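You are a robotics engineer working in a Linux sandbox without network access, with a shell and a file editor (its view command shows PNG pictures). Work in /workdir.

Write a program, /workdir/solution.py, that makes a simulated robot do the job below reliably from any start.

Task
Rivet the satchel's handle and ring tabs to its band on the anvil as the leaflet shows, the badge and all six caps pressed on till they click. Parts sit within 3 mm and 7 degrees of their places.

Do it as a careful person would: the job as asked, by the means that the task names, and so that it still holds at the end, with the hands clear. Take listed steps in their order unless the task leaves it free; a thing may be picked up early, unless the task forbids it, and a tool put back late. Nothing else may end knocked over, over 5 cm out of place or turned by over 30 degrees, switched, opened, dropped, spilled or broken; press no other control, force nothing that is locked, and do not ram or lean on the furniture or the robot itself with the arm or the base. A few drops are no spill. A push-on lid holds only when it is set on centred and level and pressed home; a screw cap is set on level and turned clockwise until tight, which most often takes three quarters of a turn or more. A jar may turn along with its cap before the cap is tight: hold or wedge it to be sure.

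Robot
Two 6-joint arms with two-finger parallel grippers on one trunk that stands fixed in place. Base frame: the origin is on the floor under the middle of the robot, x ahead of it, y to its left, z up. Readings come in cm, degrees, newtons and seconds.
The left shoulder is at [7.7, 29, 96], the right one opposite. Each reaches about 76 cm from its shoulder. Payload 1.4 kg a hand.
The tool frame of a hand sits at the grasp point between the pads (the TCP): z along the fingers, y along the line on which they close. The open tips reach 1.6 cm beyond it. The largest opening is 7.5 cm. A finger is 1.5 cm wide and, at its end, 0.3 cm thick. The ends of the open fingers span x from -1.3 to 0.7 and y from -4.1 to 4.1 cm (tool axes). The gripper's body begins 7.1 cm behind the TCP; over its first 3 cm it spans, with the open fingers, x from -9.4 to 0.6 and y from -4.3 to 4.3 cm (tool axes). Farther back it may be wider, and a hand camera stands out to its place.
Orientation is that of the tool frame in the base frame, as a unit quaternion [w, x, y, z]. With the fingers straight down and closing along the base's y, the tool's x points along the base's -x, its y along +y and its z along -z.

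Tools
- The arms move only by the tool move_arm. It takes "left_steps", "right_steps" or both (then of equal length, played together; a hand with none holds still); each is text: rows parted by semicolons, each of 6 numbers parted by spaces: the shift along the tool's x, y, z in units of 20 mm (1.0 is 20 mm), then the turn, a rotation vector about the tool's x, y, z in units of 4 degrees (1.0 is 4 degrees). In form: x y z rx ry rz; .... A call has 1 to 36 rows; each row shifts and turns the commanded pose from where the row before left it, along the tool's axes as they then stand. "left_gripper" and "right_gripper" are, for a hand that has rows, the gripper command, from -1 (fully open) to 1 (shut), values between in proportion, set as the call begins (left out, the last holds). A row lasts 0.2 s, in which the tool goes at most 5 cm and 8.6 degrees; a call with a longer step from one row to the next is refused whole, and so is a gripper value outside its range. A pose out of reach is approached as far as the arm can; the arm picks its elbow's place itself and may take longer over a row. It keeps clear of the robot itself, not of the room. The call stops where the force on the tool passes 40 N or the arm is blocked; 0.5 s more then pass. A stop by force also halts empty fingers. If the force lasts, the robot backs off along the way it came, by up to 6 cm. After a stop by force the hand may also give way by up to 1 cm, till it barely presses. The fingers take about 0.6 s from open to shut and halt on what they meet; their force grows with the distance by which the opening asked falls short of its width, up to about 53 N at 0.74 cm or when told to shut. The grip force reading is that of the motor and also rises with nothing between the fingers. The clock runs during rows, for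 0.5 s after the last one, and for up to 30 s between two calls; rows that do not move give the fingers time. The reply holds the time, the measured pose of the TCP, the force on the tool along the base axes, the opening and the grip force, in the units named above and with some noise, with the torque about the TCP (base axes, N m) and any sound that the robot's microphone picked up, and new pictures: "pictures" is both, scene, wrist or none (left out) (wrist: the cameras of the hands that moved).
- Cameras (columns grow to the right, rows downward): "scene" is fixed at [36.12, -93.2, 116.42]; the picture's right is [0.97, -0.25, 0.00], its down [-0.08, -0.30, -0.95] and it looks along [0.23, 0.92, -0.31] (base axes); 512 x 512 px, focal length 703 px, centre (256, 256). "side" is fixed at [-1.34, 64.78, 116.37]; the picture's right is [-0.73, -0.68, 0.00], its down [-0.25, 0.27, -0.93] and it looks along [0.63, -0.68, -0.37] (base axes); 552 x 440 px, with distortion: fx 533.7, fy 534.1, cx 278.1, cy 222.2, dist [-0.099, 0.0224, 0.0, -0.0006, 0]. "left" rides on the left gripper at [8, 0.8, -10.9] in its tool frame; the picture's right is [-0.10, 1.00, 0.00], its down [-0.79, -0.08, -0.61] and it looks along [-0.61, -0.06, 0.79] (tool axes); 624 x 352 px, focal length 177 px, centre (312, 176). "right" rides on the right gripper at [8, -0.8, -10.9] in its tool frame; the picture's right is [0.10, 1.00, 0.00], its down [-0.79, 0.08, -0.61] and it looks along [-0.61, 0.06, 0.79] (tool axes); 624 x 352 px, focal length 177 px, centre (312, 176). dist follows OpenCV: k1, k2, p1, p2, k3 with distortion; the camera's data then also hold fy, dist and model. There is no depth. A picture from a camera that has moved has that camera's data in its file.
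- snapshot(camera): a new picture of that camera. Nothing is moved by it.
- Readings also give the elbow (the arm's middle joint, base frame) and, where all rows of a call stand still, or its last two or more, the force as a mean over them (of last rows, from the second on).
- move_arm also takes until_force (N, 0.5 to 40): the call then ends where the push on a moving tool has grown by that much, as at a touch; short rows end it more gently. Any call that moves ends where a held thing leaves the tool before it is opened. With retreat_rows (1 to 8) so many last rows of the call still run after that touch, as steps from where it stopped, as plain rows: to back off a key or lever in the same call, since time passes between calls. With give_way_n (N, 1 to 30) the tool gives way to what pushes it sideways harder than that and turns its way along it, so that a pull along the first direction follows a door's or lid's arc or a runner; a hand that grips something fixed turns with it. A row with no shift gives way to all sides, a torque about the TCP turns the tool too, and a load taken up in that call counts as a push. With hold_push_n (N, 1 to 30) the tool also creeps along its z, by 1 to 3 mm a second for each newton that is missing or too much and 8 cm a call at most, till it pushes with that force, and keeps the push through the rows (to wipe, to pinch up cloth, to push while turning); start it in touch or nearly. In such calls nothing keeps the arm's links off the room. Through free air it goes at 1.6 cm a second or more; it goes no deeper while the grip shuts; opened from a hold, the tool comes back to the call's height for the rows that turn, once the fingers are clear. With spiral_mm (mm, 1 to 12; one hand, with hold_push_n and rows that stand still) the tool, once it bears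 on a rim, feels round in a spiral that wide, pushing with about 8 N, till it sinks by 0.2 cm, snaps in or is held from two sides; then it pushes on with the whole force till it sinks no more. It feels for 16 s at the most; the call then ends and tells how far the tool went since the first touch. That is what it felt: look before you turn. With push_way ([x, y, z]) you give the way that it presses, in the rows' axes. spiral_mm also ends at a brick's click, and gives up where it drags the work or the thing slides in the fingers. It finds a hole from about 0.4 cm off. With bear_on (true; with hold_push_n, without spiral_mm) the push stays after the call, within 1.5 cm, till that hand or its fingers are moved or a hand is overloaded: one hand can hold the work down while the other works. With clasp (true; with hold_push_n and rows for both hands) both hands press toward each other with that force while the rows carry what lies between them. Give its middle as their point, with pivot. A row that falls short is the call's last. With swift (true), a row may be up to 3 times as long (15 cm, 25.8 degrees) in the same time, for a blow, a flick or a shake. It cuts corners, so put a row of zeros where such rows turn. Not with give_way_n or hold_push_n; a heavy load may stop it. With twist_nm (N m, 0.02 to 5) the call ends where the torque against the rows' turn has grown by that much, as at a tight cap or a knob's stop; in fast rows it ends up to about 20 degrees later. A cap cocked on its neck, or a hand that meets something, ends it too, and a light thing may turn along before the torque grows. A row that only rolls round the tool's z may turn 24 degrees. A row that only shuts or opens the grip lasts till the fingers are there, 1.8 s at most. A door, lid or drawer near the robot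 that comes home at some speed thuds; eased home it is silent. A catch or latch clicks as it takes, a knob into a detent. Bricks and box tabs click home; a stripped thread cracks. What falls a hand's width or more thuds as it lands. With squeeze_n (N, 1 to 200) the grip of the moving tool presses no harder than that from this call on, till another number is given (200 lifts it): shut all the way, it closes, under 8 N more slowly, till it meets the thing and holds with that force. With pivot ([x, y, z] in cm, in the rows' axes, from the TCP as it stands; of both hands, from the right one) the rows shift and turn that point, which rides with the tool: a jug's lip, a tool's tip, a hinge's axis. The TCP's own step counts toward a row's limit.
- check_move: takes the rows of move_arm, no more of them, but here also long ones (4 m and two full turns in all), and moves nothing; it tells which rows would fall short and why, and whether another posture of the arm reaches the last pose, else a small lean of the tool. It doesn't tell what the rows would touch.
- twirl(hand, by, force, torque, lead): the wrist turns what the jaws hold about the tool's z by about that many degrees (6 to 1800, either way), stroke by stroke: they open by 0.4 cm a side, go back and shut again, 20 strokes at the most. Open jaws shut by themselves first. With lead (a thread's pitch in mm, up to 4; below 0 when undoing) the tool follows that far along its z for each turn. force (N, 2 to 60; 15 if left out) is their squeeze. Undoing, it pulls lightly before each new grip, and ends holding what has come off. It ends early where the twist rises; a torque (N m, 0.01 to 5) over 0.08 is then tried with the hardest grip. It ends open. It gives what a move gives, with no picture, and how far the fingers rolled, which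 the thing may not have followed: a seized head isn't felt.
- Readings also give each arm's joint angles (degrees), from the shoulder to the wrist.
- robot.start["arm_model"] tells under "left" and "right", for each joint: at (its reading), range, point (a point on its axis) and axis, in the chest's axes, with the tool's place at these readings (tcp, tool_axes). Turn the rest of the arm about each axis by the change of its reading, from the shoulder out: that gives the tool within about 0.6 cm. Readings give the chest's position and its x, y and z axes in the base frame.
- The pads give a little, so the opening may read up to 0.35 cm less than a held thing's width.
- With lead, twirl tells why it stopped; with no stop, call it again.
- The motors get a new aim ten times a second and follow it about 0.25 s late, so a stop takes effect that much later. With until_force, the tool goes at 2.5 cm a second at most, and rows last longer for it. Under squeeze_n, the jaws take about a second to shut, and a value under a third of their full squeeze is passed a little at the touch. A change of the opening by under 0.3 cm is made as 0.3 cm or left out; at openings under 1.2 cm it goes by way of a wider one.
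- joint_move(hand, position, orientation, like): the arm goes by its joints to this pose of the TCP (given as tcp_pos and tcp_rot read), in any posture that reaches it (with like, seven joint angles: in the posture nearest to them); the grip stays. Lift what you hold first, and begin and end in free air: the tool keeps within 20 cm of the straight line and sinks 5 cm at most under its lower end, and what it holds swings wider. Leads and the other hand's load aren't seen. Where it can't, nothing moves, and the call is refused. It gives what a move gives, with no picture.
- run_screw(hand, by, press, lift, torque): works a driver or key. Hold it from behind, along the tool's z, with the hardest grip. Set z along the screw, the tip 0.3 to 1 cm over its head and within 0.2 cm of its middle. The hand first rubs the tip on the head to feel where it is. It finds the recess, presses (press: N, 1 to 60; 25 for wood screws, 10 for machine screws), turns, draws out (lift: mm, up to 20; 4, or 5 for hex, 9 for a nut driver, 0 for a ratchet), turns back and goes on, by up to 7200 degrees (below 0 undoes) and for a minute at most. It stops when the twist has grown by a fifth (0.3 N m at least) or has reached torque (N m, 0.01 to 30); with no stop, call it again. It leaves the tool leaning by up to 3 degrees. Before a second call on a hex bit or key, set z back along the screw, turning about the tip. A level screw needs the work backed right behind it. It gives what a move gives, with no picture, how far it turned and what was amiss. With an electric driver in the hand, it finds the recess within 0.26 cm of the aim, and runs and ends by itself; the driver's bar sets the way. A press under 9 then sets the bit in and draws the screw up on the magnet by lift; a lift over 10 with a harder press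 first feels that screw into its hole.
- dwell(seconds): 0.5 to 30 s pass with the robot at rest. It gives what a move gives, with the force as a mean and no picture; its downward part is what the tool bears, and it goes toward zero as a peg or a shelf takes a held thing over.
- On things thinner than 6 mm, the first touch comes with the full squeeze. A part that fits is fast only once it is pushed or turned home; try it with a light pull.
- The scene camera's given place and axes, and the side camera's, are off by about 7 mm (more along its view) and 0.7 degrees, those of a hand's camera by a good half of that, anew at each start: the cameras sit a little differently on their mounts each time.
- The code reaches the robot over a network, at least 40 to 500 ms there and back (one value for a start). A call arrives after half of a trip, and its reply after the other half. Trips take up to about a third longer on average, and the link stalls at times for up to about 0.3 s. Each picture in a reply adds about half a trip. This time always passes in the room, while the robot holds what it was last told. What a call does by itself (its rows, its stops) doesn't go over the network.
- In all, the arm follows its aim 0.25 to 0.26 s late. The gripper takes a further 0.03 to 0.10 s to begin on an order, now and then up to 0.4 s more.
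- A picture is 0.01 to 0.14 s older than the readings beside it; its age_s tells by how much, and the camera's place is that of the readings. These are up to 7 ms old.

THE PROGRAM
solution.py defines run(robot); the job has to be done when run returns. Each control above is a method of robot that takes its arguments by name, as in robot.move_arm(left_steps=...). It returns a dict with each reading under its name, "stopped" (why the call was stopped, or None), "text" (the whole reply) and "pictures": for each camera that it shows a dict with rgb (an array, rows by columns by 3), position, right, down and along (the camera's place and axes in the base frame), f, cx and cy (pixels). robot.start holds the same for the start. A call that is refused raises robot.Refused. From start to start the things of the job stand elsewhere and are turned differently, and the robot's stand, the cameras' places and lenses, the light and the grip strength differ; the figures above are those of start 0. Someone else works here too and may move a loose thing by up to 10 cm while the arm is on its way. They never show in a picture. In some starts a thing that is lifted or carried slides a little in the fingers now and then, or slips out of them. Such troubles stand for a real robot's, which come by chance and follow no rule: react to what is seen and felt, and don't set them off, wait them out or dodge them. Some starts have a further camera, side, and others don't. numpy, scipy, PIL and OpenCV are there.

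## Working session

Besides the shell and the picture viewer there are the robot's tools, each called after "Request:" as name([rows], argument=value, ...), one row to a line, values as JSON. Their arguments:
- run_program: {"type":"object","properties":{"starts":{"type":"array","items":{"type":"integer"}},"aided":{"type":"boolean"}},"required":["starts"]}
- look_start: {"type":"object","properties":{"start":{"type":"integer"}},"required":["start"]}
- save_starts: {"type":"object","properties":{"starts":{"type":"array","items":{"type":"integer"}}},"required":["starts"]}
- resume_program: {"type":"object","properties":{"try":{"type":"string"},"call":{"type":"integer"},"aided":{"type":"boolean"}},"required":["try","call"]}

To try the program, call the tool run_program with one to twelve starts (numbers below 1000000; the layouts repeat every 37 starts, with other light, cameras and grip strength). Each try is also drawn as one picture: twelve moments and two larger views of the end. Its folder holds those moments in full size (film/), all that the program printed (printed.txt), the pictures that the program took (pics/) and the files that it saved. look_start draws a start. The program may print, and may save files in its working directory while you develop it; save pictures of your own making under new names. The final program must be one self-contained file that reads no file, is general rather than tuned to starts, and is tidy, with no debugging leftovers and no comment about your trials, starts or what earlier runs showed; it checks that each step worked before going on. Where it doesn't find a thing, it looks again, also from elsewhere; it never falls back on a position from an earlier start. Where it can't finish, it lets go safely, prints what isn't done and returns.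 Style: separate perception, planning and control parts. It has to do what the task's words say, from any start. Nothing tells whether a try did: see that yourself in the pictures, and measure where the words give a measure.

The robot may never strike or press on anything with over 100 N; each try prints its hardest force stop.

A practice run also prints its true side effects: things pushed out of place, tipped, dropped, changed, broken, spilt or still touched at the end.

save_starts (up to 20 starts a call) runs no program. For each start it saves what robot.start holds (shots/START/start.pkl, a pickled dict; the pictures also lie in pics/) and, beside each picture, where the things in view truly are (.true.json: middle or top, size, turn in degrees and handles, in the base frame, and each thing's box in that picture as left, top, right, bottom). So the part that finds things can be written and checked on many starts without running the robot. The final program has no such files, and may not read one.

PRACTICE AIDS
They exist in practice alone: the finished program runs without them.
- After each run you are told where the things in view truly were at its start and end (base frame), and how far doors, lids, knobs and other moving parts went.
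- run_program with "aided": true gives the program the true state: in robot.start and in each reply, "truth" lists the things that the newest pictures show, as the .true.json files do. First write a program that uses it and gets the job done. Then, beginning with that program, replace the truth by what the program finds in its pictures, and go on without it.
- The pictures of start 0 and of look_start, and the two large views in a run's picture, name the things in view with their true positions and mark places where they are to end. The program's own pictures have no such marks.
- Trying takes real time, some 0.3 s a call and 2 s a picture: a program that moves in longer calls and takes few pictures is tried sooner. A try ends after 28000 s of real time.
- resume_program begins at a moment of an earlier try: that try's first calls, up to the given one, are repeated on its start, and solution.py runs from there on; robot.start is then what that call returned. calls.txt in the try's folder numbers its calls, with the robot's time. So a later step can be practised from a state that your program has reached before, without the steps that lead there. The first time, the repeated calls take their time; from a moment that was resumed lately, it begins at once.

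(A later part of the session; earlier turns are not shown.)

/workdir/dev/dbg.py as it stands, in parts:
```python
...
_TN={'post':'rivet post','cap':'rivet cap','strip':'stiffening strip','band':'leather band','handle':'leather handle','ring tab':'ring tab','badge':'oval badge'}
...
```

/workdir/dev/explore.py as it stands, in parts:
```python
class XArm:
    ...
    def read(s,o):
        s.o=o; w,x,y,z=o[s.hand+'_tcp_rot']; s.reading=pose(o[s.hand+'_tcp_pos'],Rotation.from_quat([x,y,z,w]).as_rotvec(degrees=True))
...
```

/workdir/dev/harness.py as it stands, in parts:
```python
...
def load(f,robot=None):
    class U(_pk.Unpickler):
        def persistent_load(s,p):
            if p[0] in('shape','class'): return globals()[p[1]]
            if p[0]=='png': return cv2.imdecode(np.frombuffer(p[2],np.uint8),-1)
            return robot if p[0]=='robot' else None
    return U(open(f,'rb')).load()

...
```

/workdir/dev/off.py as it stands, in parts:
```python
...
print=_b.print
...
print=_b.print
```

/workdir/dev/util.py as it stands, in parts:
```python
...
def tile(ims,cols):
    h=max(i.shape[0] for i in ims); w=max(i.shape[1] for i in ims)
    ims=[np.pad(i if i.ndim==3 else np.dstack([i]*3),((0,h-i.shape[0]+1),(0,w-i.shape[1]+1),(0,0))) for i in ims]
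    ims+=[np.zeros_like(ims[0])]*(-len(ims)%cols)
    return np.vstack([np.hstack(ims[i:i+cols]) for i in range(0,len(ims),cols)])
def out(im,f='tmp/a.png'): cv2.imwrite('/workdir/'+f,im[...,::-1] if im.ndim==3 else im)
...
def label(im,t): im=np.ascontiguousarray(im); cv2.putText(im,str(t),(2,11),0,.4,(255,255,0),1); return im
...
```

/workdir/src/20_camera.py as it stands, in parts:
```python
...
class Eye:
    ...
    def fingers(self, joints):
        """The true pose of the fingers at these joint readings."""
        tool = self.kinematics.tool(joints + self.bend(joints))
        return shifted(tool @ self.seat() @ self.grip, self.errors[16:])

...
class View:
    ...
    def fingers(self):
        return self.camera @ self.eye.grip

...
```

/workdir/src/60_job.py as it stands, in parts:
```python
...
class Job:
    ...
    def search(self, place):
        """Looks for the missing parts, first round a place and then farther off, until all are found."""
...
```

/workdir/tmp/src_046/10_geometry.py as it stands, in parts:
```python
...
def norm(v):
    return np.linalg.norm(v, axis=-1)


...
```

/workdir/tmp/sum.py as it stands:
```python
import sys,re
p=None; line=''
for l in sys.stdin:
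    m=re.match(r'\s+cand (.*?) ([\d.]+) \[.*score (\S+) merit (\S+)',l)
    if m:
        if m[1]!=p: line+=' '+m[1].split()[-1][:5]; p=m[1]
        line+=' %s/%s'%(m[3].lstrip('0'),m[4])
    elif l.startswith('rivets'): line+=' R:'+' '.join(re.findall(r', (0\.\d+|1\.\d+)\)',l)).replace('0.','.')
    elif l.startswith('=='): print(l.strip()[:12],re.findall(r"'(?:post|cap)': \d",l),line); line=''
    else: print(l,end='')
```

```bash
cd /workdir && cat tmp/lg.py; cat dev/sum.py; ls dev tmp | head -150
```

```text
import sys,re
d,lo,hi,hand=sys.argv[1],int(sys.argv[2]),int(sys.argv[3]),sys.argv[4]
T=open('/workdir/runs/%s/log.txt'%d).read().split('## ')[1:]
for t in T:
    n=int(t.split()[0])
    if lo<=n<=hi:
        L=t.split('\n'); g=lambda k:next((l.split(':',1)[1].strip() for l in L if l.startswith(k)),'')
        print(L[0][:90],'|',g('time_s'),g(hand+'_tcp_pos'),g(hand+'_ft_force'),g(hand+'_grip_width'),g(hand+'_grasp_force'),[l[:100] for l in L[1:] if l and not l.startswith(('left','right','chest','time','stops so'))])
import sys,glob,re,collections
for d in sorted(glob.glob('/workdir/runs/%s_start*'%sys.argv[1]),key=lambda d:int(d.split('start')[1])):
    try: L=open(d+'/dev.txt').read().split('\n')
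    except Exception: print(d,'no log'); continue
    done=[l for l in L if l.startswith('STEP DONE')]
    dabs=' '.join(l.split()[1][0]+l.split()[-1] for l in L if 'DABS' in l)
    snaps=' '.join(('' if 'HELD' in l else 'tip')+l.split()[1][0]+('' if l.split()[2]=='True' else 'NO')+l.split()[3] for l in L if l.strip().startswith('SNAP'))
    print('==',d.split('_')[1],'steps',len(done),done[-1][done[-1].index('call'):] if done else '','| relays',sum(l.startswith('RELAY') for l in L),'lost',sum(l.startswith('LOST') for l in L),'refused',sum('  refused' in l for l in L),'| dabs',dabs,'| snaps',snaps)
    T=[l[8:].replace(' is not where it should be',' astray').replace(' call ','@')[:60] for l in L if l.startswith('TROUBLE')]
    if T: print('   ','; '.join(T))
    for l in L:
        if l.startswith(('Stopped','TRAVEL')) or 'Error' in l: print('   ',l[:200])
dev:
asm.py
base.py
cal.py
closeups.py
dbg.py
dims.py
explore.py
harness.py
hop.py
kin.py
lint.py
mont.py
off.py
old_job.py
old_parts.py
rect.py
sfm.py
sub.py
sum.py
survey1.py
trunk.py
util.py
x1.py
x2.py
x3.py
x4.py
x5.py
x6.py
x7.py
x8.py
xlib.py

tmp:
C.pkl
D.pkl
D0.pkl
F.pkl
H.pkl
HH.pkl
R.pkl
a.png
a1.py
a2.py
a3.py
a4.py
a5.py
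a6.py
a7.py
a8.py
a9.py
an.py
b.png
b1.py
b2.py
b3.py
bd.py
bd2.py
bd3.py
bd4.py
drift.py
e1.py
e2.py
e3.py
e4.py
e47.py
e47b.py
e5.py
ed1.py
ed2.py
ed3.py
ed4.py
ed5.py
ex
ex.py
ex2.py
ex3.py
ex4.py
ex5.py
fd.py
ff.py
g1.py
h1.py
h2.py
h3.py
h4.py
kick.py
lay.py
lay.txt
lay2.py
lg.py
lg2.py
m0.png
m1.png
m1.py
m2.png
m3.png
mk.py
mk2.py
mkH.py
o1
o1.txt
o2
o2.txt
p1.py
p2.py
p3.py
p4.py
plan.py
plan2.py
pre.sh
ps.py
q1.py
r1.py
res.py
rng.py
rt.py
rt2.py
s1.py
sc0.pkl
sc1.pkl
sc14.pkl
sc17.pkl
sc2.pkl
sc22.pkl
sc28.pkl
sc3.pkl
sc35.pkl
sc4.pkl
sc5.pkl
sc8.pkl
sl.py
src_046
src_ctx10a
src_ctx11a
src_ctx12a
src_ctx4
src_ctx5a
src_ctx6a
src_ctx7a
src_ctx8a
src_ctx9a
sum.py
t.py
t1.py
t2.py
t3.py
t4.py
t5.py
t6.py
```

```bash
cd /workdir && grep -n -A14 "PUSH badge" runs/047_start82/dev.txt | cut -c1-200; n=$(grep -A14 "PUSH badge" runs/047_start82/dev.txt | grep -o "call [0-9]*" | head -1 | cut -d' ' -f2); python3 tmp/lg.py 047_start82 $((n-10)) $((n+6)) left; ls runs/047_start82/v | awk -v n=$n '{k=substr($1,1,4)+0; if (k>n-25 && k<n+25) printf "%s ", $1}'; cat tmp/z4.py
```

```text
272:PUSH badge [41.6 14.6 77.2]->[41.6 14.6 77.2] left cost 0.0 tilt 0->0 az -119->-119 at [-0.1  0.   0.6] r 39
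273-   on top [ 0.01 -0.08  0.09] [-0.74  0.    4.58] 0.44
274-    HEARD heard: snap call 607
275-   press 20 [-0.35 -0.01 -0.08] [-1.04 -0.01  2.18] ['heard: snap']
276-  SNAP badge True 20
277-STEP DONE the badge at 0.0 cm from the anvil's middle call 608 real 1574
278-PLAN ring tab at 12.1 cm f ring tab [30.7 26.  74. ]->[41.4 26.6 77.1] left cost 0.1 tilt 5->5 az 11->1 at [ 1.6 -0.1  1.7]
279- seen [ -1.59   0.01  -0.     0.     0.   -20.9 ] [0.22, 0.81, 0.41, 0.41] T [30.3, 26.1, 75.5] y79 t0
280-  belies 69 0.80
281- at grasp err [ 0.04 -0.03 -0.07  0.05 -0.04 -0.14] [-0.7   0.19  0.64]
282- shut w 0.31 of 0.34 []
283-  in hand [ 0.04 -0.    0.02 -0.74  0.    0.27] w 0.31 T-est [ 1.23 -0.39  0.02] t0/0
284-  belies 56 0.95
285-  in hand [0.93] [-0.01  0.01  0.02 -0.53  0.27  0.01] w 0.31 T-est [ 1.01 -0.56  0.07] t0/0
286-  in hand [0.79] [ 0.01  0.02  0.02 -0.64  0.17 -0.03] w 0.31 T-est [ 1.02 -0.58  0.08] t1/0
597 move_arm {'left_gripper': -0.33333333333333326, 'pictures': 'wrist'}  | 1918.2 [44.77, 16.33, 81.04] [0.6, 0.4, 0.4] 4.98 0.1 []
598 check_move {}  |      ['every row is in reach']
599 move_arm {'left_gripper': -0.33333333333333326, 'pictures': 'wrist'}  | 1923.6 [48.52, 12.23, 81.5] [-0.2, 0.4, 2.6] 4.98 0.1 []
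600 check_move {}  |      ['every row is in reach']
601 move_arm {}  | 1925.7 [48.29, 12.28, 82.4] [-0.3, -0.5, -0.5] 4.98 0.0 []
602 move_arm {'squeeze_n': 200, 'left_gripper': 0.9066666666666667, 'pictures': 'wrist'}  | 1931.7 [42.61, 13.54, 81.46] [0.5, 0.0, 0.0] 0.44 0.0 []
603 move_arm {}  | 1934.1 [42.65, 13.39, 80.69] [0.5, -0.3, -0.1] 0.44 0.1 []
604 move_arm {'pictures': 'wrist'}  | 1935.7 [42.58, 13.29, 80.07] [-0.2, -0.1, -0.1] 0.44 0.1 []
605 move_arm {}  | 1937.9 [42.68, 13.24, 80.01] [-0.6, -0.2, 0.6] 0.44 0.1 []
606 move_arm {}  | 1941.1 [42.59, 13.31, 79.18] [-0.3, 0.0, 4.2] 0.44 0.0 []
607 move_arm {'squeeze_n': 200}  | 1944.5 [42.22, 13.29, 79.09] [-0.7, -0.1, 0.4] 0.44 0.1 ['heard: snap']
608 move_arm {}  | 1946.9 [42.06, 13.52, 80.79] [0.4, -1.3, 0.1] 0.44 0.1 []
609 check_move {}  |      ['every row is in reach']
610 move_arm {}  | 1948.3 [42.0, 13.57, 82.23] [-1.5, -0.6, -0.7] 0.44 0.1 []
611 move_arm {'left_gripper': 0.52, 'pictures': 'wrist'}  | 1955.2 [31.62, 26.93, 80.29] [0.0, 0.0, 0.0] 1.85 0.1 []
612 move_arm {}  | 1958.2 [30.5, 26.87, 78.89] [-1.0, -0.4, -0.1] 1.85 0.1 []
613 move_arm {'pictures': 'wrist'}  | 1959.8 [30.52, 26.92, 78.22] [0.7, 0.5, 0.8] 1.85 0.1 []
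0583.pkl 0585.pkl 0588.pkl 0590.pkl 0591.pkl 0595.pkl 0597.pkl 0599.pkl 0602.pkl 0604.pkl 0611.pkl 0613.pkl 0618.pkl 0620.pkl 0623.pkl 0625.pkl 0630.pkl exec(open('/workdir/dev/off.py').read())
# zoom round a base-frame point with all outlines: RUN x y z half n...
ims=[]; p0=np.array(list(map(float,sys.argv[2:5]))); h=int(sys.argv[5])
for n in map(int,sys.argv[6:]):
    try: S=load('/workdir/runs/%s/v/%04d.pkl'%(sys.argv[1],n))
    except FileNotFoundError: continue
    v=S['v']; sc=S['sc']
    c=np.clip(v.project(p0),h,[624-h,352-h]).astype(int); s=max(1,480//(2*h))
    im=zoom(v.raw,s).copy()
    for b in sc.bodies():
        if b.holder not in (None,v.eye): continue
        for look,P,uv,nn in outline_samples(v,b,sc.bodies()):
            for p in uv: cv2.circle(im,tuple(((p+.5)*s-.5).round().astype(int)),0 if s<5 else 1,(255,0,0),-1)
    ims.append(label(im[(c[1]-h)*s:(c[1]+h)*s,(c[0]-h)*s:(c[0]+h)*s],n))
out(tile(ims,3))
```

```bash
cd /workdir && cat > tmp/raw.py <<'E'
exec(open('/workdir/dev/off.py').read())
ims=[]
for n in map(int,sys.argv[2:]):
    try: S=load('/workdir/runs/%s/v/%04d.pkl'%(sys.argv[1],n))
    except FileNotFoundError: continue
    ims.append(label(S['v'].raw.copy(),n))
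    print(n,[(t['name'][-5:],t['centre'],t['yaw'],t['tilt']) for t in (S['truth'] or []) if t['name'] in('leather band','stiffening strip','oval badge','rivet post')])
out(tile(ims,2))
E
python3 tmp/raw.py 047_start82 599 602 604 611 623 630
```

```text
599 [('strip', [42.5, 14.1, 76.7], -90.0, 0), (' band', [42.6, 14.1, 76.9], -90.0, 0), (' post', [42.5, 21.5, 77.2], 167.0, 0), (' post', [42.5, 23.6, 77.2], -102.0, 0), (' post', [42.5, 6.5, 77.2], 43.0, 0), (' post', [42.6, 26.1, 77.2], -136.0, 0), (' post', [42.5, 1.9, 77.2], 52.0, 0), (' post', [42.5, 4.4, 77.2], 29.0, 0)]
602 [('strip', [42.5, 14.1, 76.7], -90.0, 0), (' band', [42.6, 14.1, 76.9], -90.0, 0), (' post', [42.5, 21.5, 77.2], 167.0, 0), (' post', [42.5, 23.6, 77.2], -102.0, 0), (' post', [42.5, 6.5, 77.2], 43.0, 0), (' post', [42.6, 26.1, 77.2], -136.0, 0), (' post', [42.5, 1.9, 77.2], 52.0, 0), (' post', [42.5, 4.4, 77.2], 29.0, 0)]
604 [('strip', [42.5, 14.1, 76.7], -90.0, 0), (' band', [42.6, 14.1, 76.9], -90.0, 0), (' post', [42.5, 21.5, 77.2], 167.0, 0), (' post', [42.5, 23.6, 77.2], -102.0, 0), (' post', [42.5, 6.5, 77.2], 43.0, 0), (' post', [42.6, 26.1, 77.2], -136.0, 0), (' post', [42.5, 1.9, 77.2], 52.0, 0), (' post', [42.5, 4.4, 77.2], 29.0, 0)]
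611 [('strip', [37.6, 14.0, 74.2], -89.0, 0), (' band', [36.4, 13.4, 75.2], -78.0, 176), (' post', [37.6, 21.6, 74.8], 168.0, 1), (' post', [37.6, 23.7, 74.8], -101.0, 1), (' post', [42.1, 5.9, 76.9], -59.0, 96), (' post', [37.5, 26.1, 74.8], -135.0, 1), (' post', [42.2, 1.3, 76.9], 122.0, 96), (' post', [38.0, 4.5, 74.8], 30.0, 2)]
623 [('strip', [37.6, 14.1, 74.2], -89.0, 0), (' band', [36.4, 13.5, 75.2], -78.0, 176), (' post', [37.6, 21.6, 74.8], 168.0, 1), (' post', [37.6, 23.7, 74.8], -101.0, 1), (' post', [42.1, 5.9, 76.9], -59.0, 96), (' post', [37.5, 26.2, 74.8], -135.0, 1), (' post', [42.2, 1.3, 76.9], 122.0, 96), (' post', [38.0, 4.5, 74.8], 30.0, 2)]
630 [('strip', [37.6, 14.1, 74.2], -89.0, 0), (' band', [36.4, 13.5, 75.2], -78.0, 176), (' post', [37.6, 23.7, 74.8], -101.0, 1), (' post', [42.1, 5.9, 76.9], -59.0, 96), (' post', [37.5, 26.2, 74.8], -135.0, 1), (' post', [42.2, 1.3, 76.9], 122.0, 96), (' post', [38.0, 4.5, 74.8], 30.0, 2)]
```

View /workdir/tmp/a.png

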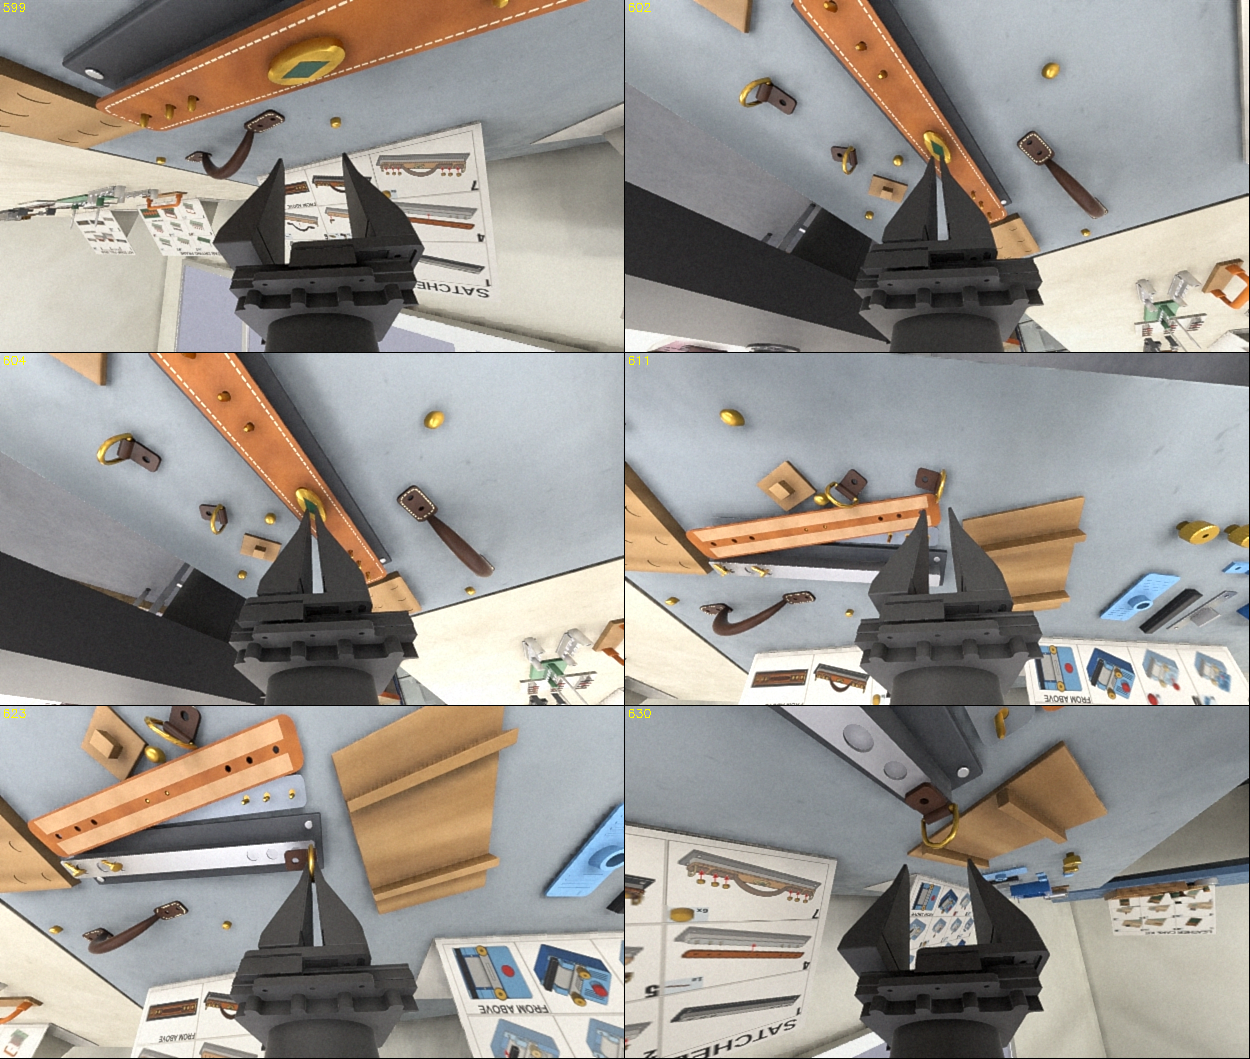

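```bash
cd /workdir && ls runs/047_start82 runs/047_start82/film; sed -n 600,614p runs/047_start82/calls.txt | cut -c1-400; cat runs/047_start82/printed.txt | tail -5; awk '/^## 607/,/^## 609/' runs/047_start82/log.txt
```

```text
runs/047_start82:
calls.txt
dev.txt
end.pkl
film
film.png
log.txt
pics
printed.txt
solution.py
survey.pkl
v

runs/047_start82/film:
00_0s.png
01_64s.png
02_196s.png
03_333s.png
04_530s.png
05_1028s.png
06_1272s.png
07_1742s.png
08_2149s.png
09_2650s.png
10_3641s.png
11_3935s.png
600 1924.7 s check_move
601 1925.7 s move_arm
602 1931.7 s move_arm
603 1934.1 s move_arm
604 1935.7 s move_arm
605 1937.9 s move_arm
606 1941.1 s move_arm
607 1944.5 s move_arm
608 1946.9 s move_arm
609 1947.3 s check_move
610 1948.3 s move_arm
611 1955.2 s move_arm
612 1958.2 s move_arm
613 1959.8 s move_arm
614 1961.9 s move_arm
## 607 move_arm {'squeeze_n': 200} 
time_s: 1944.5
left_tcp_pos: [42.22, 13.29, 79.09]
left_tcp_rot: [0.009, 0.878, 0.479, -0.018]
left_ft_force: [-0.7, -0.1, 0.4]
left_mean force: [-1.04, -0.01, 2.18]
left_ft_torque: [0.06, 0.01, 0.06]
left_grip_width: 0.44
left_grasp_force: 0.1
left_joint angles: [30.1, 38.1, 0.0, 98.0, 44.1, 87.7, -92.7]
left_elbow: [21.8, 20.82, 116.79]
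right_tcp_pos: [24.25, -42.52, 97.58]
right_tcp_rot: [0.014, 0.152, 0.988, -0.015]
right_ft_force: [-0.5, -0.1, -0.2]
right_mean force: [-0.04, -0.06, 0.43]
right_ft_torque: [-0.01, 0.04, 0.03]
right_grip_width: 1.22
right_grasp_force: 0.0
right_joint angles: [-31.1, -3.9, 0.0, 109.0, 72.6, 90.9, -13.7]
right_elbow: [6.2, -30.11, 122.29]
left joints allow a turn about the tool's z of: [20.0, -220.0]
chest position: [-0.0, -0.0, 96.01]
chest axes: [[1.0, 0.0, 0.0], [0.0, 1.0, 0.0], [0.0, 0.0, 1.0]]
heard: snap
## 608 move_arm {} 
time_s: 1946.9
left_tcp_pos: [42.06, 13.52, 80.79]
left_tcp_rot: [0.005, 0.879, 0.477, -0.021]
left_ft_force: [0.4, -1.3, 0.1]
left_mean force: [0.74, -0.4, -0.75]
left_ft_torque: [-0.01, -0.01, -0.04]
left_grip_width: 0.44
left_grasp_force: 0.1
left_joint angles: [30.0, 36.1, 0.0, 97.0, 47.6, 87.7, -93.1]
left_elbow: [21.2, 21.18, 117.31]
right_tcp_pos: [24.25, -42.52, 97.58]
right_tcp_rot: [0.014, 0.152, 0.988, -0.015]
right_ft_force: [-0.2, -0.5, 0.2]
right_mean force: [-0.12, -0.05, -0.06]
right_ft_torque: [0.03, -0.01, 0.01]
right_grip_width: 1.22
right_grasp_force: 0.0
right_joint angles: [-31.1, -3.9, 0.0, 109.0, 72.6, 90.9, -13.7]
right_elbow: [6.2, -30.11, 122.29]
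left joints allow a turn about the tool's z of: [20.0, -220.0]
chest position: [-0.0, -0.0, 96.01]
chest axes: [[1.0, 0.0, 0.0], [0.0, 1.0, 0.0], [0.0, 0.0, 1.0]]
## 609 check_move {} 
```

```bash
cd /workdir && cat > tmp/mv.py <<'E'
exec(open('/workdir/dev/off.py').read())
# jumps of true positions between consecutive saved views, for things not near the fingers
import glob
class U0(_pk.Unpickler):
    def persistent_load(s,p):
        if p[0] in('shape','class'): return globals()[p[1]]
        return None
for d in sorted(sum((glob.glob('/workdir/runs/'+g) for g in sys.argv[1:]),[])):
    last={}
    for f in sorted(glob.glob(d+'/v/*.pkl')):
        try: S=U0(open(f,'rb')).load()
        except Exception as e: continue
        n=int(f[-8:-4]); T=S['truth'] or []
        F=S['v'].fingers[:3,3]
        for t in T:
            if t['name'] not in('leather band','stiffening strip','oval badge','leather handle'): continue
            c=np.array(t['centre'])
            if t['name'] in last:
                c0,y0,n0,held0=last[t['name']]
                held=S['held'] is not None and _TN[S['held'].shape.name]==t['name']
                if norm(c-c0)>1 and not held and not held0: print(d[-12:],t['name'],n0,n,c0,y0,'->',c,t['yaw'],t['tilt'],'fingers',F.round(0))
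            last[t['name']]=(c,t['yaw'],n,S['held'] is not None and _TN[S['held'].shape.name]==t['name'])
E
time python3 tmp/mv.py '04[3-7]*' 2>&1 | cut -c1-200 | head -40
```

```text
s/045_start3 stiffening strip 326 327 [47.5  9.  76.7] -90.0 -> [54.8  9.2 74.3] -90.0 170 fingers [48.  9. 81.]
s/045_start3 leather band 326 327 [47.5  9.1 76.9] -90.0 -> [52.3  9.2 74.6] -90.0 167 fingers [48.  9. 81.]
/046_start42 leather band 357 364 [57.4 23.8 76.2] -20.0 -> [58.5 39.  74.2] -7.0 0 fingers [58. 32. 77.]
/046_start42 stiffening strip 382 384 [61.6 21.9 76.1] -46.0 -> [60.7 15.9 74.9] -74.0 180 fingers [48. 14. 76.]
/046_start42 stiffening strip 414 416 [60.3 16.6 74.9] -91.0 -> [60.1 14.4 74.9] -91.0 180 fingers [61. 15. 76.]
/046_start42 stiffening strip 426 428 [60.  14.4 74.9] -90.0 -> [61.  14.5 74.8] -85.0 170 fingers [69. 13. 76.]
/046_start65 leather handle 673 679 [58.9 -5.4 76.7] 82.0 -> [56.5 -4.3 76.6] 83.0 50 fingers [58. -3. 81.]
/047_start82 stiffening strip 604 611 [42.5 14.1 76.7] -90.0 -> [37.6 14.  74.2] -89.0 0 fingers [31. 27. 81.]
/047_start82 leather band 604 611 [42.6 14.1 76.9] -90.0 -> [36.4 13.4 75.2] -78.0 176 fingers [31. 27. 81.]
real	0m19.336s
user	0m3.612s
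sys	0m3.245s
```

```bash
cd /workdir && grep -nE "^(TROUBLE|PLAN|RELAY|STEP| RESULT|EXAMINED|STOCK|LOST|Stopped| seen| POSTS|  DABS)" runs/047_start99/dev.txt | cut -c1-190 | sed -n '28,150p'
```

```text
98:PLAN post at -9.6 cm from  post [64.9 -2.6 74. ]->[ 50.8 -10.   76.4] right cost 4.9 tilt 45->45 az 45->-0 at [0.2 0.2 1.2]
100: seen [-0.   -0.   -0.04 -0.    0.    0.  ] [1.0] T [64.8, -1.8, 74.8] y147 t0
112:  DABS post right 2
113:PLAN post at -7.5 cm from  post [ 71.2 -10.2  74. ]->[52.3 -8.5 76.4] right cost 6.0 tilt 50->50 az 15->90 at [0.2 0.1 1.3]
115: seen [ 0.07  0.02 -0.02 -0.    0.    0.  ] [1.0] T [71.3, -9.2, 74.8] y166 t0
129:  DABS post right 4
130: RESULT post at -12.1 cm from q 0.91 [-0.05 -0.08  0.02  2.64  1.43 -0.  ] T [49.1, -11.1, 77.2] y-61 t0 call 273
131: RESULT post at -9.6 cm from  q 0.94 [-0.07 -0.06  0.02  2.   -0.31 -0.  ] T [50.8, -9.3, 77.2] y102 t0 call 273
132: RESULT post at -7.5 cm from  q 0.95 [-0.05 -0.04  0.02  1.65 -0.98  0.  ] T [52.3, -7.8, 77.2] y-121 t0 call 273
133:STEP DONE the post at -12.1 cm from the anvil's middle call 273 real 687
134:RELAY strip [71.5 24.2 76. ]->[ 36.2 -16.7  75.2] left cost 10.7 tilt 40->40 az -44->-120 at [-7.7  0.  -0. ] tilt 0 -> 0
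135: seen [0.03 0.1  0.01 0.   0.   0.21] [0.91] T [71.3, 25.0, 76.1] y-44 t0
143:PLAN strip at 0.0 cm from  strip [ 36.2 -16.8  75.2]->[57.6 -3.2 76.6] right cost 5.4 tilt 15->15 az 60->45 at [ 8.7  0.  -0.3]
144: seen [-0.07 -0.33  0.02 -0.    0.    0.06] [0.95] T [36.3, -16.4, 75.3] y-120 t0
167:  DABS strip right 5
168: RESULT strip at 0.0 cm from  q 0.86 [ 0.02  0.04  0.42 -0.03  2.54 -0.44] T [57.6, -2.3, 77.1] y-136 t2 call 333
169:RELAY strip [57.6 -3.1 77. ]->[ 36.1 -17.1  75.3] right cost 1.8 tilt 13->15 az 44->60 at [ 7.7  0.  -0.3] tilt 3 -> 0
170: seen [-0.03  0.01  0.04 -0.    0.   -0.11] [0.99] T [57.6, -2.3, 77.1] y-136 t2
178:TROUBLE the strip does not go over the posts call 351
179: RESULT post at 12.1 cm from  q 0.99 [ 0.07  0.06 -0.04 -0.25  0.15  0.  ] T [66.2, 6.1, 77.2] y33 t0 call 360
180: RESULT post at 9.6 cm from t q 0.85 [-0.09  0.11  0.1   3.6   8.42 -0.  ] T [64.4, 4.3, 77.2] y34 t0 call 360
181: RESULT post at 7.5 cm from t q 0.88 [-0.    0.07  0.06  3.98  6.08 -0.  ] T [62.9, 2.8, 77.2] y-100 t0 call 360
182:PLAN post at 9.6 cm from t post [64.4  3.6 76.5]->[64.5  3.5 76.4] left cost 6.4 tilt 44->53 az -30->-30 at [ 0.2 -0.1  1.3]
184: seen [ 0.03 -0.03 -0.02  0.   -0.   -0.  ] [0.9, 0.9, 0.9, 0.89] T [64.4, 4.3, 77.2] y34 t0
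197:  DABS post left 3
198: RESULT post at 12.1 cm from  q 0.98 [ 0.07  0.08 -0.06  0.08  0.39  0.  ] T [66.2, 6.1, 77.2] y33 t0 call 388
199: RESULT post at 9.6 cm from t q 0.95 [ 0.02  0.11  0.05  2.16  7.84 -0.  ] T [64.5, 4.3, 77.2] y40 t0 call 388
200: RESULT post at 7.5 cm from t q 0.88 [-0.01  0.09  0.06  4.44  6.71  0.  ] T [62.9, 2.8, 77.2] y-100 t0 call 388
201:STEP DONE the post at 12.1 cm from the anvil's middle call 388 real 986
202: RESULT post at -12.1 cm from q 0.94 [-0.03 -0.03  0.03 -0.43  0.14 -0.  ] T [49.1, -11.0, 77.2] y-56 t0 call 395
203: RESULT post at -9.6 cm from  q 0.41 [-0.06  0.13  0.38 -1.05 10.62 -0.01] T [51.4, -9.5, 76.9] y51 t95 call 395
204: RESULT post at -7.5 cm from  q 0.94 [-0.03 -0.02  0.02 -0.48  0.17 -0.  ] T [52.3, -7.7, 77.2] y-124 t0 call 395
205:PLAN post at -9.6 cm from  post [50.7 -9.9 76.8]->[ 50.8 -10.   76.4] right cost 0.5 tilt 16->25 az 29->-30 at [0.1 0.3 1. ]
207: seen [ 1.21  1.14  0.03 -0.   -0.    0.  ] [0.36, 0.91, 0.55, 0.91] T [51.4, -9.5, 76.9] y51 t95
230:  DABS post right 10
231: RESULT post at -12.1 cm from q 0.69 [-0.04 -0.04  0.02 -1.27  0.29  0.  ] T [49.1, -11.0, 77.2] y-56 t0 call 434
232: RESULT post at -9.6 cm from  q 0.97 [ 0.17 -0.2   0.04 -9.44 -9.1   0.  ] T [50.9, -9.3, 77.3] y172 t14 call 434
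233: RESULT post at -7.5 cm from  q 0.06 [ 0.18 -0.38  1.11  6.19  5.78  0.07] T [50.9, -9.3, 77.3] y172 t14 call 434
234:TROUBLE a post is not where it should be call 434
236:EXAMINED cap [65.5  3.8 77.1] t90 0.49 -> post [64.6  3.6 76.5] t0 0.73 3 T [64.5, 4.3, 77.2] y40 t0 call 450
238:STOCK band(66.8,19.4,76.0) handle(43.5,6.6,74.0) badge(48.4,-2.4,75.4) ring tab(64.3,-9.3,74.0) ring tab(56.1,8.2,74.0) cap(53.8,-20.5,74.0) cap(40.9,-7.4,74.0) cap(32.8,-4.2,74.1) cap(5
239: RESULT post at 12.1 cm from  q 0.95 [ 0.08  0.06 -0.06 -0.95 -0.68 -0.  ] T [66.2, 6.1, 77.2] y33 t0 call 458
240: RESULT post at 9.6 cm from t q 0.91 [ 0.02  0.11  0.05  2.32  8.57 -0.  ] T [64.5, 4.3, 77.2] y40 t0 call 458
241: RESULT post at 7.5 cm from t q 0.90 [0.   0.08 0.06 3.93 6.42 0.  ] T [62.9, 2.8, 77.2] y-100 t0 call 458
242:PLAN post at 9.6 cm from t post [64.5  3.6 76.5]->[64.5  3.5 76.4] left cost 10.9 tilt 44->53 az -30->-0 at [ 0.2 -0.1  1.3]
244: seen [ 0.03 -0.02 -0.02  0.    0.   -0.  ] [0.96] T [64.5, 4.3, 77.2] y40 t0
257:  DABS post left 3
258: RESULT post at 12.1 cm from  q 0.97 [ 0.07  0.07 -0.05 -0.46 -0.65  0.  ] T [66.2, 6.1, 77.2] y33 t0 call 491
259: RESULT post at 9.6 cm from t q 0.92 [-0.01  0.07  0.05  4.05  7.81  0.  ] T [64.4, 4.3, 77.2] y71 t0 call 491
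260: RESULT post at 7.5 cm from t q 0.88 [-0.02  0.09  0.06  4.78  7.53  0.  ] T [62.9, 2.8, 77.2] y-100 t0 call 491
261:PLAN post at 9.6 cm from t post [64.5  3.6 76.5]->[64.5  3.5 76.4] left cost 10.8 tilt 44->53 az -30->-0 at [ 0.1 -0.2  1.3]
263: seen [ 0.04 -0.02 -0.01  0.    0.   -0.  ] [0.95] T [64.4, 4.3, 77.2] y71 t0
275:  DABS post left 2
276:PLAN post at 7.5 cm from t post [63.   2.1 76.5]->[63.   2.  76.4] right cost 5.7 tilt 46->50 az 29->30 at [0.1 0.2 1.3]
278: seen [ 0.01  0.03 -0.01 -0.   -0.    0.  ] [0.64, 0.66, 0.67, 0.61] T [62.9, 2.8, 77.2] y-100 t0
291:  DABS post right 3
292: RESULT post at 12.1 cm from  q 0.95 [ 0.06  0.06 -0.05 -0.78 -0.6   0.  ] T [66.2, 6.1, 77.2] y33 t0 call 541
293: RESULT post at 9.6 cm from t q 0.24 [  0.21   0.15   1.04 -10.2   11.34  -0.03] T [62.9, 2.9, 77.2] y-101 t0 call 541
294: RESULT post at 7.5 cm from t q 0.85 [-0.04  0.14  0.08  3.26  6.64  0.01] T [62.9, 2.9, 77.2] y-101 t0 call 541
295:TROUBLE a post is not where it should be call 541
298:EXAMINED post [65.4  1.3 75.3] t106 0.63 -> cap [65.  -0.3 75.4] t90 0.60 3 T [61.4, -13.4, 74.5] y14 t0 call 564
303:EXAMINED cap [47.3 -6.4 74.6] t89 0.61 -> post [47.7 -6.3 74. ] t0 0.00 3 T [49.2, -10.5, 77.0] y-145 t105 call 584
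311:STOCK band(66.8,19.4,76.0) handle(43.5,6.6,74.0) badge(48.4,-2.4,75.4) ring tab(64.3,-9.3,74.0) ring tab(56.1,8.2,74.0) cap(53.8,-20.5,74.0) cap(40.9,-7.4,74.0) cap(32.8,-4.2,74.1) cap(5
312:PLAN post at 9.6 cm from t post [64.7  3.4 76.5]->[64.5  3.5 76.4] left cost 3.8 tilt 45->45 az -30->-30 at [ 0.2 -0.1  1.2]
314: seen [-1.56 -1.35 -0.16 -0.    0.   -0.  ] [0.0, 1.0, 0.18, 0.0] T [62.9, 2.9, 77.2] y-101 t0
325:  DABS post left 1
326: RESULT post at 12.1 cm from  q 0.97 [ 0.1   0.04 -0.06 -0.74 -0.35  0.  ] T [66.2, 6.1, 77.2] y33 t0 call 660
327: RESULT post at 9.6 cm from t q 0.90 [0.04 0.08 0.04 2.43 8.91 0.  ] T [64.5, 4.3, 77.2] y-101 t0 call 660
328: RESULT post at 7.5 cm from t q 0.25 [ 0.66  0.56  0.66 -9.47 10.19  0.02] T [64.5, 4.3, 77.2] y-101 t0 call 660
329:TROUBLE a post is not where it should be call 660
332:EXAMINED post [65.3  1.2 75.4] t106 0.84 -> post [65.7  1.5 75.3] t105 0.45 3 T [66.0, 1.7, 75.1] y49 t109 call 683
337:EXAMINED cap [47.5 -6.6 74. ] t0 0.64 -> post [47.5 -6.4 74.5] t106 0.02 3 T [49.2, -10.5, 77.0] y-145 t105 call 703
338:EXAMINED post [ 50.2 -32.6  74.5] t105 0.58 -> cap [ 50.1 -32.9  74. ] t0 0.98 3 T [50.4, -31.9, 74.5] y71 t0 call 710
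340:EXAMINED post [ 50.2 -32.6  74.5] t105 0.58 -> cap [ 50.  -32.8  74. ] t0 0.98 3 T [50.4, -31.9, 74.5] y71 t0 call 717
342:EXAMINED post [ 50.2 -32.6  74.5] t105 0.58 -> cap [ 50.1 -32.9  74. ] t0 0.98 3 T [50.4, -31.9, 74.5] y71 t0 call 724
349:STOCK band(66.8,19.4,76.0) handle(43.5,6.6,74.0) badge(48.4,-2.4,75.4) ring tab(64.3,-9.3,74.0) ring tab(56.1,8.2,74.0) cap(53.8,-20.5,74.0) cap(40.8,-7.4,74.0) cap(32.8,-4.2,74.1) cap(5
350:RELAY ring tab [64.3 -9.3 74. ]->[42.1 -1.7 74. ] right cost 1.9 tilt 40->40 az -9->-30 at [1.6 0.1 1.8] tilt 0 -> 0
351: seen [-0.03 -0.   -0.    0.   -0.    0.55] [0.99] T [64.2, -8.9, 75.5] y-98 t0
359:RELAY ring tab [56.1  8.2 74. ]->[36.4 -4.5 74. ] left cost 1.0 tilt 25->25 az -58->45 at [1.6 0.1 1.7] tilt 0 -> 0
360: seen [ 0.03  0.09 -0.01  0.    0.   -0.97] [0.91] T [55.7, 8.7, 75.5] y-147 t0
368:RELAY cap [ 61.3 -14.2  74. ]->[44.9  1.1 74. ] right cost 1.1 tilt 30->30 az 15->15 at [0.3 0.1 0.5] tilt 0 -> 0
370: seen [ 0.06 -0.11 -0.01 -0.    0.    0.  ] [1.0] T [54.0, -19.7, 74.5] y-156 t0
378:EXAMINED cap [45.   1.2 74. ] t0 9.00 -> cap [44.9  1.1 74. ] t0 0.79 3 T [45.0, 1.8, 74.5] y14 t0 call 845
379:RELAY handle [43.5  6.6 74. ]->[46.4  8.1 74.3] left cost 1.2 tilt 10->10 az 39->45 at [0.2 0.  3.6] tilt 0 -> 0
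380: seen [-0.   -0.02  0.   -0.    0.   -0.11] [0.9] T [43.5, 7.1, 76.7] y39 t0
388:RELAY handle [46.4  8.1 74.3]->[46.4  8.1 74.3] left cost 1.2 tilt 10->10 az 45->45 at [0.2 0.  3.6] tilt 0 -> 0
389: seen [ 0.02 -0.08 -0.01 -0.    0.   -0.62] [0.9, 0.9, 0.9, 0.89] T [46.5, 8.7, 76.7] y45 t0
397:RELAY handle [46.5  8.2 74.3]->[46.4  8.1 74.3] left cost 1.2 tilt 10->10 az 45->45 at [0.2 0.  3.6] tilt 0 -> 0
398: seen [ 0.02  0.02 -0.01 -0.    0.   -0.14] [0.9] T [46.5, 8.8, 76.7] y45 t0
406:RELAY handle [46.4  8.2 74.3]->[46.4  8.1 74.3] left cost 1.2 tilt 10->10 az 45->45 at [0.2 0.  3.6] tilt 0 -> 0
407: seen [-0.02  0.04 -0.   -0.    0.   -0.03] [0.92] T [46.5, 8.8, 76.7] y46 t0
415:TROUBLE no post can be taken up call 916
416:RELAY handle [46.5  8.2 74.3]->[46.4  8.1 74.3] left cost 1.2 tilt 10->10 az 45->45 at [0.2 0.  3.6] tilt 0 -> 0
417: seen [-0.    0.02 -0.   -0.    0.    0.01] [0.94] T [46.5, 8.8, 76.7] y46 t0
425:RELAY handle [46.3  8.1 74.3]->[46.4  8.1 74.3] left cost 1.2 tilt 10->10 az 45->45 at [0.2 0.  3.6] tilt 0 -> 0
426: seen [ 0.04  0.06 -0.01 -0.    0.   -0.02] [0.93] T [46.4, 8.8, 76.7] y45 t0
434:RELAY handle [46.4  8.1 74.3]->[46.4  8.1 74.3] left cost 1.2 tilt 10->10 az 45->45 at [0.2 0.  3.6] tilt 0 -> 0
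435: seen [ 0.02 -0.04 -0.01 -0.    0.   -0.54] [0.92] T [46.5, 8.7, 76.7] y45 t0
443:RELAY handle [46.4  8.3 74.3]->[46.4  8.1 74.3] left cost 1.2 tilt 10->10 az 45->45 at [0.2 0.  3.6] tilt 0 -> 0
444: seen [-0.   -0.01 -0.01 -0.    0.   -0.08] [0.91] T [46.4, 8.9, 76.7] y46 t0
452:RELAY handle [46.4  8.2 74.3]->[46.4  8.1 74.3] left cost 1.2 tilt 10->10 az 45->45 at [0.2 0.  3.6] tilt 0 -> 0
453: seen [-0.03 -0.01 -0.01 -0.    0.    0.05] [0.92] T [46.4, 8.8, 76.7] y46 t0
461:RELAY handle [46.4  8.3 74.3]->[46.4  8.1 74.3] left cost 1.2 tilt 10->10 az 45->45 at [0.2 0.  3.6] tilt 0 -> 0
462: seen [ 0.02  0.   -0.01 -0.    0.   -0.04] [0.91] T [46.4, 8.9, 76.7] y46 t0
470:RELAY handle [46.4  8.2 74.3]->[46.4  8.1 74.3] left cost 1.2 tilt 10->10 az 45->45 at [0.2 0.  3.6] tilt 0 -> 0
471: seen [-0.03 -0.07 -0.01 -0.    0.   -0.34] [0.91] T [46.4, 8.7, 76.7] y45 t0
479:TROUBLE no post can be taken up call 1043
480:RELAY handle [46.5  8.1 74.3]->[46.4  8.1 74.3] left cost 1.2 tilt 10->10 az 45->45 at [0.2 0.  3.6] tilt 0 -> 0
481: seen [ 0.06 -0.08 -0.   -0.    0.   -0.98] [0.89, 0.9, 0.89, 0.9] T [46.6, 8.7, 76.7] y45 t0
489:RELAY handle [46.4  8.2 74.3]->[46.4  8.1 74.3] left cost 1.2 tilt 10->10 az 45->45 at [0.2 0.  3.6] tilt 0 -> 0
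490: seen [-0.    0.01 -0.01 -0.    0.    0.  ] [0.95] T [46.5, 8.8, 76.7] y45 t0
498:RELAY handle [46.3  8.2 74.3]->[46.4  8.1 74.3] left cost 1.2 tilt 10->10 az 45->45 at [0.2 0.  3.6] tilt 0 -> 0
499: seen [ 0.06 -0.03 -0.   -0.    0.   -0.26] [0.92] T [46.4, 8.8, 76.7] y45 t0
507:RELAY handle [46.4  8.3 74.3]->[46.4  8.1 74.3] left cost 1.2 tilt 10->10 az 45->45 at [0.2 0.  3.6] tilt 0 -> 0
508: seen [ 0.03  0.02 -0.01 -0.    0.   -0.01] [0.91] T [46.5, 8.9, 76.7] y46 t0
```

```bash
cd /workdir && ls runs/047_start99/v | awk '{k=substr($1,1,4)+0; if (k>351 && k<=361) printf "%d ", k}'; echo; python3 tmp/z4.py 047_start99 64.5 3.5 77.2 45 $(ls runs/047_start99/v | awk '{k=substr($1,1,4)+0; if (k>351 && k<=361) printf "%d ", k}'); cat runs/04[0-7]*/dev.txt runs/03[5-9]*/dev.txt | grep "RESULT post" | python3 -c "
import sys,re,numpy as np
R=[]
for l in sys.stdin:
    m=re.search(r'q ([\d.]+) \[(.*?)\] T \[.*?\] y-?\d+ t(\d+)',l)
    if not m: continue
    t=np.array(m[2].split(),float); R.append((float(m[1]),np.hypot(*t[:2]),t[2],np.hypot(*t[3:5]),int(m[3])))
R=np.array(R); print(len(R))
ok=R[(R[:,4]<3)&(R[:,0]>0.33)]; print('upright',len(ok),'tilt pct',np.percentile(ok[:,3],[50,90,95,99]),'q pct',np.percentile(ok[:,0],[1,5,10,50]))
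print(ok[(ok[:,3]>6)|(ok[:,0]<0.6)].round(2)); print('not upright'); print(R[R[:,4]>=3].round(2))
"
```

```text
355 357 360 
570
upright 559 tilt pct [1.9250974  4.82037801 7.03919595 8.83159457] q pct [0.45 0.58 0.62 0.84]
[[ 0.5   0.13  0.05  2.55  0.  ]
 [ 0.77  0.23  0.08  7.03  0.  ]
 [ 0.81  0.04  0.03  8.02  0.  ]
 [ 0.74  0.19  0.07  6.35  0.  ]
 [ 0.85  0.07  0.02  7.91  0.  ]
 [ 0.74  0.03  0.04  8.8   0.  ]
 [ 0.49  0.3   0.09  7.99  0.  ]
 [ 0.58  0.35  0.06  2.64  0.  ]
 [ 0.58  0.13  0.05  1.52  0.  ]
 [ 0.57  0.11  0.09  1.32  0.  ]
 [ 0.58  0.12  0.12  2.24  0.  ]
 [ 0.51  0.04  0.03  0.77  0.  ]
 [ 0.57  0.07  0.07  4.42  0.  ]
 [ 0.56  0.04 -0.02  0.31  0.  ]
 [ 0.52  0.13  0.08  3.25  0.  ]
 [ 0.53  0.09  0.04  1.77  0.  ]
 [ 0.58  0.06  0.03  0.81  0.  ]
 [ 0.58  0.15  0.07  2.72  0.  ]
 [ 0.49  0.02  0.03  2.03  0.  ]
 [ 0.56  0.06 -0.02  1.68  0.  ]
 [ 0.45  0.02  0.08  1.23  0.  ]
 [ 0.54  0.06  0.15  4.14  0.  ]
 [ 0.42  0.08  0.09  1.26  0.  ]
 [ 0.6   0.33  0.1   8.16  0.  ]
 [ 0.54  0.25  0.26  5.09  0.  ]
 [ 0.77  0.07  0.01  7.31  0.  ]
 [ 0.75  0.05  0.02  7.76  0.  ]
 [ 0.7   0.05  0.02  7.28  0.  ]
 [ 0.69  0.11  0.04  7.16  0.  ]
 [ 0.62  0.35  0.12  8.26  0.  ]
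 [ 0.58  0.22  0.27  9.52  0.  ]
 [ 0.61  0.21  0.33  7.63  0.  ]
 [ 0.45  0.13 -0.    7.58  0.  ]
 [ 0.75  0.16  0.05  7.01  0.  ]
 [ 0.54  0.06  0.05  0.88  0.  ]
 [ 0.74  0.07  0.08  6.3   0.  ]
 [ 0.49  0.1  -0.03  5.57  0.  ]
 [ 0.5   0.04 -0.01  7.1   0.  ]
 [ 0.4   0.1   0.07  5.78  0.  ]
 [ 0.4   0.13 -0.01  0.72  0.  ]
 [ 0.51  0.28  0.05  5.43  0.  ]
 [ 0.5   0.14  0.12  6.53  0.  ]
 [ 0.44  0.11  0.    7.12  0.  ]
 [ 0.41  0.09 -0.01  3.73  0.  ]
 [ 0.59  0.13  0.04  3.54  0.  ]
 [ 0.54  0.04  0.01  0.98  0.  ]
 [ 0.56  0.08  0.06  5.37  0.  ]
 [ 0.53  0.09  0.04  4.58  0.  ]
 [ 0.59  0.08  0.02  2.96  0.  ]
 [ 0.58  0.05  0.01  7.21  0.  ]
 [ 0.59  0.08  0.05  3.6   0.  ]
 [ 0.79  0.06 -0.03  6.26  0.  ]
 [ 0.91  0.22  0.09  9.18  0.  ]
 [ 0.78  0.09  0.05  7.93  0.  ]
 [ 0.85  0.14  0.1   9.16  0.  ]
 [ 0.88  0.07  0.06  7.27  0.  ]
 [ 0.95  0.11  0.05  8.13  0.  ]
 [ 0.88  0.09  0.06  8.05  0.  ]
 [ 0.91  0.11  0.05  8.88  0.  ]
 [ 0.9   0.08  0.06  7.53  0.  ]
 [ 0.92  0.07  0.05  8.8   0.  ]
 [ 0.88  0.09  0.06  8.92  0.  ]
 [ 0.85  0.15  0.08  7.4   0.  ]
 [ 0.9   0.09  0.04  9.24  0.  ]
 [ 0.67  0.1   0.12  6.4   0.  ]]
not upright
[[8.300e-01 1.300e-01 4.000e-02 1.242e+01 1.200e+01]
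 [6.300e-01 2.400e-01 1.600e-01 9.150e+00 1.300e+01]
 [2.500e-01 1.200e-01 4.400e-01 3.940e+00 9.500e+01]
 [3.000e-01 1.800e-01 5.100e-01 1.198e+01 9.700e+01]
 [8.900e-01 1.400e-01 1.100e-01 1.050e+01 1.300e+01]
 [4.100e-01 1.400e-01 3.800e-01 1.067e+01 9.500e+01]
 [9.700e-01 2.600e-01 4.000e-02 1.311e+01 1.400e+01]
 [6.000e-02 4.200e-01 1.110e+00 8.470e+00 1.400e+01]]
```

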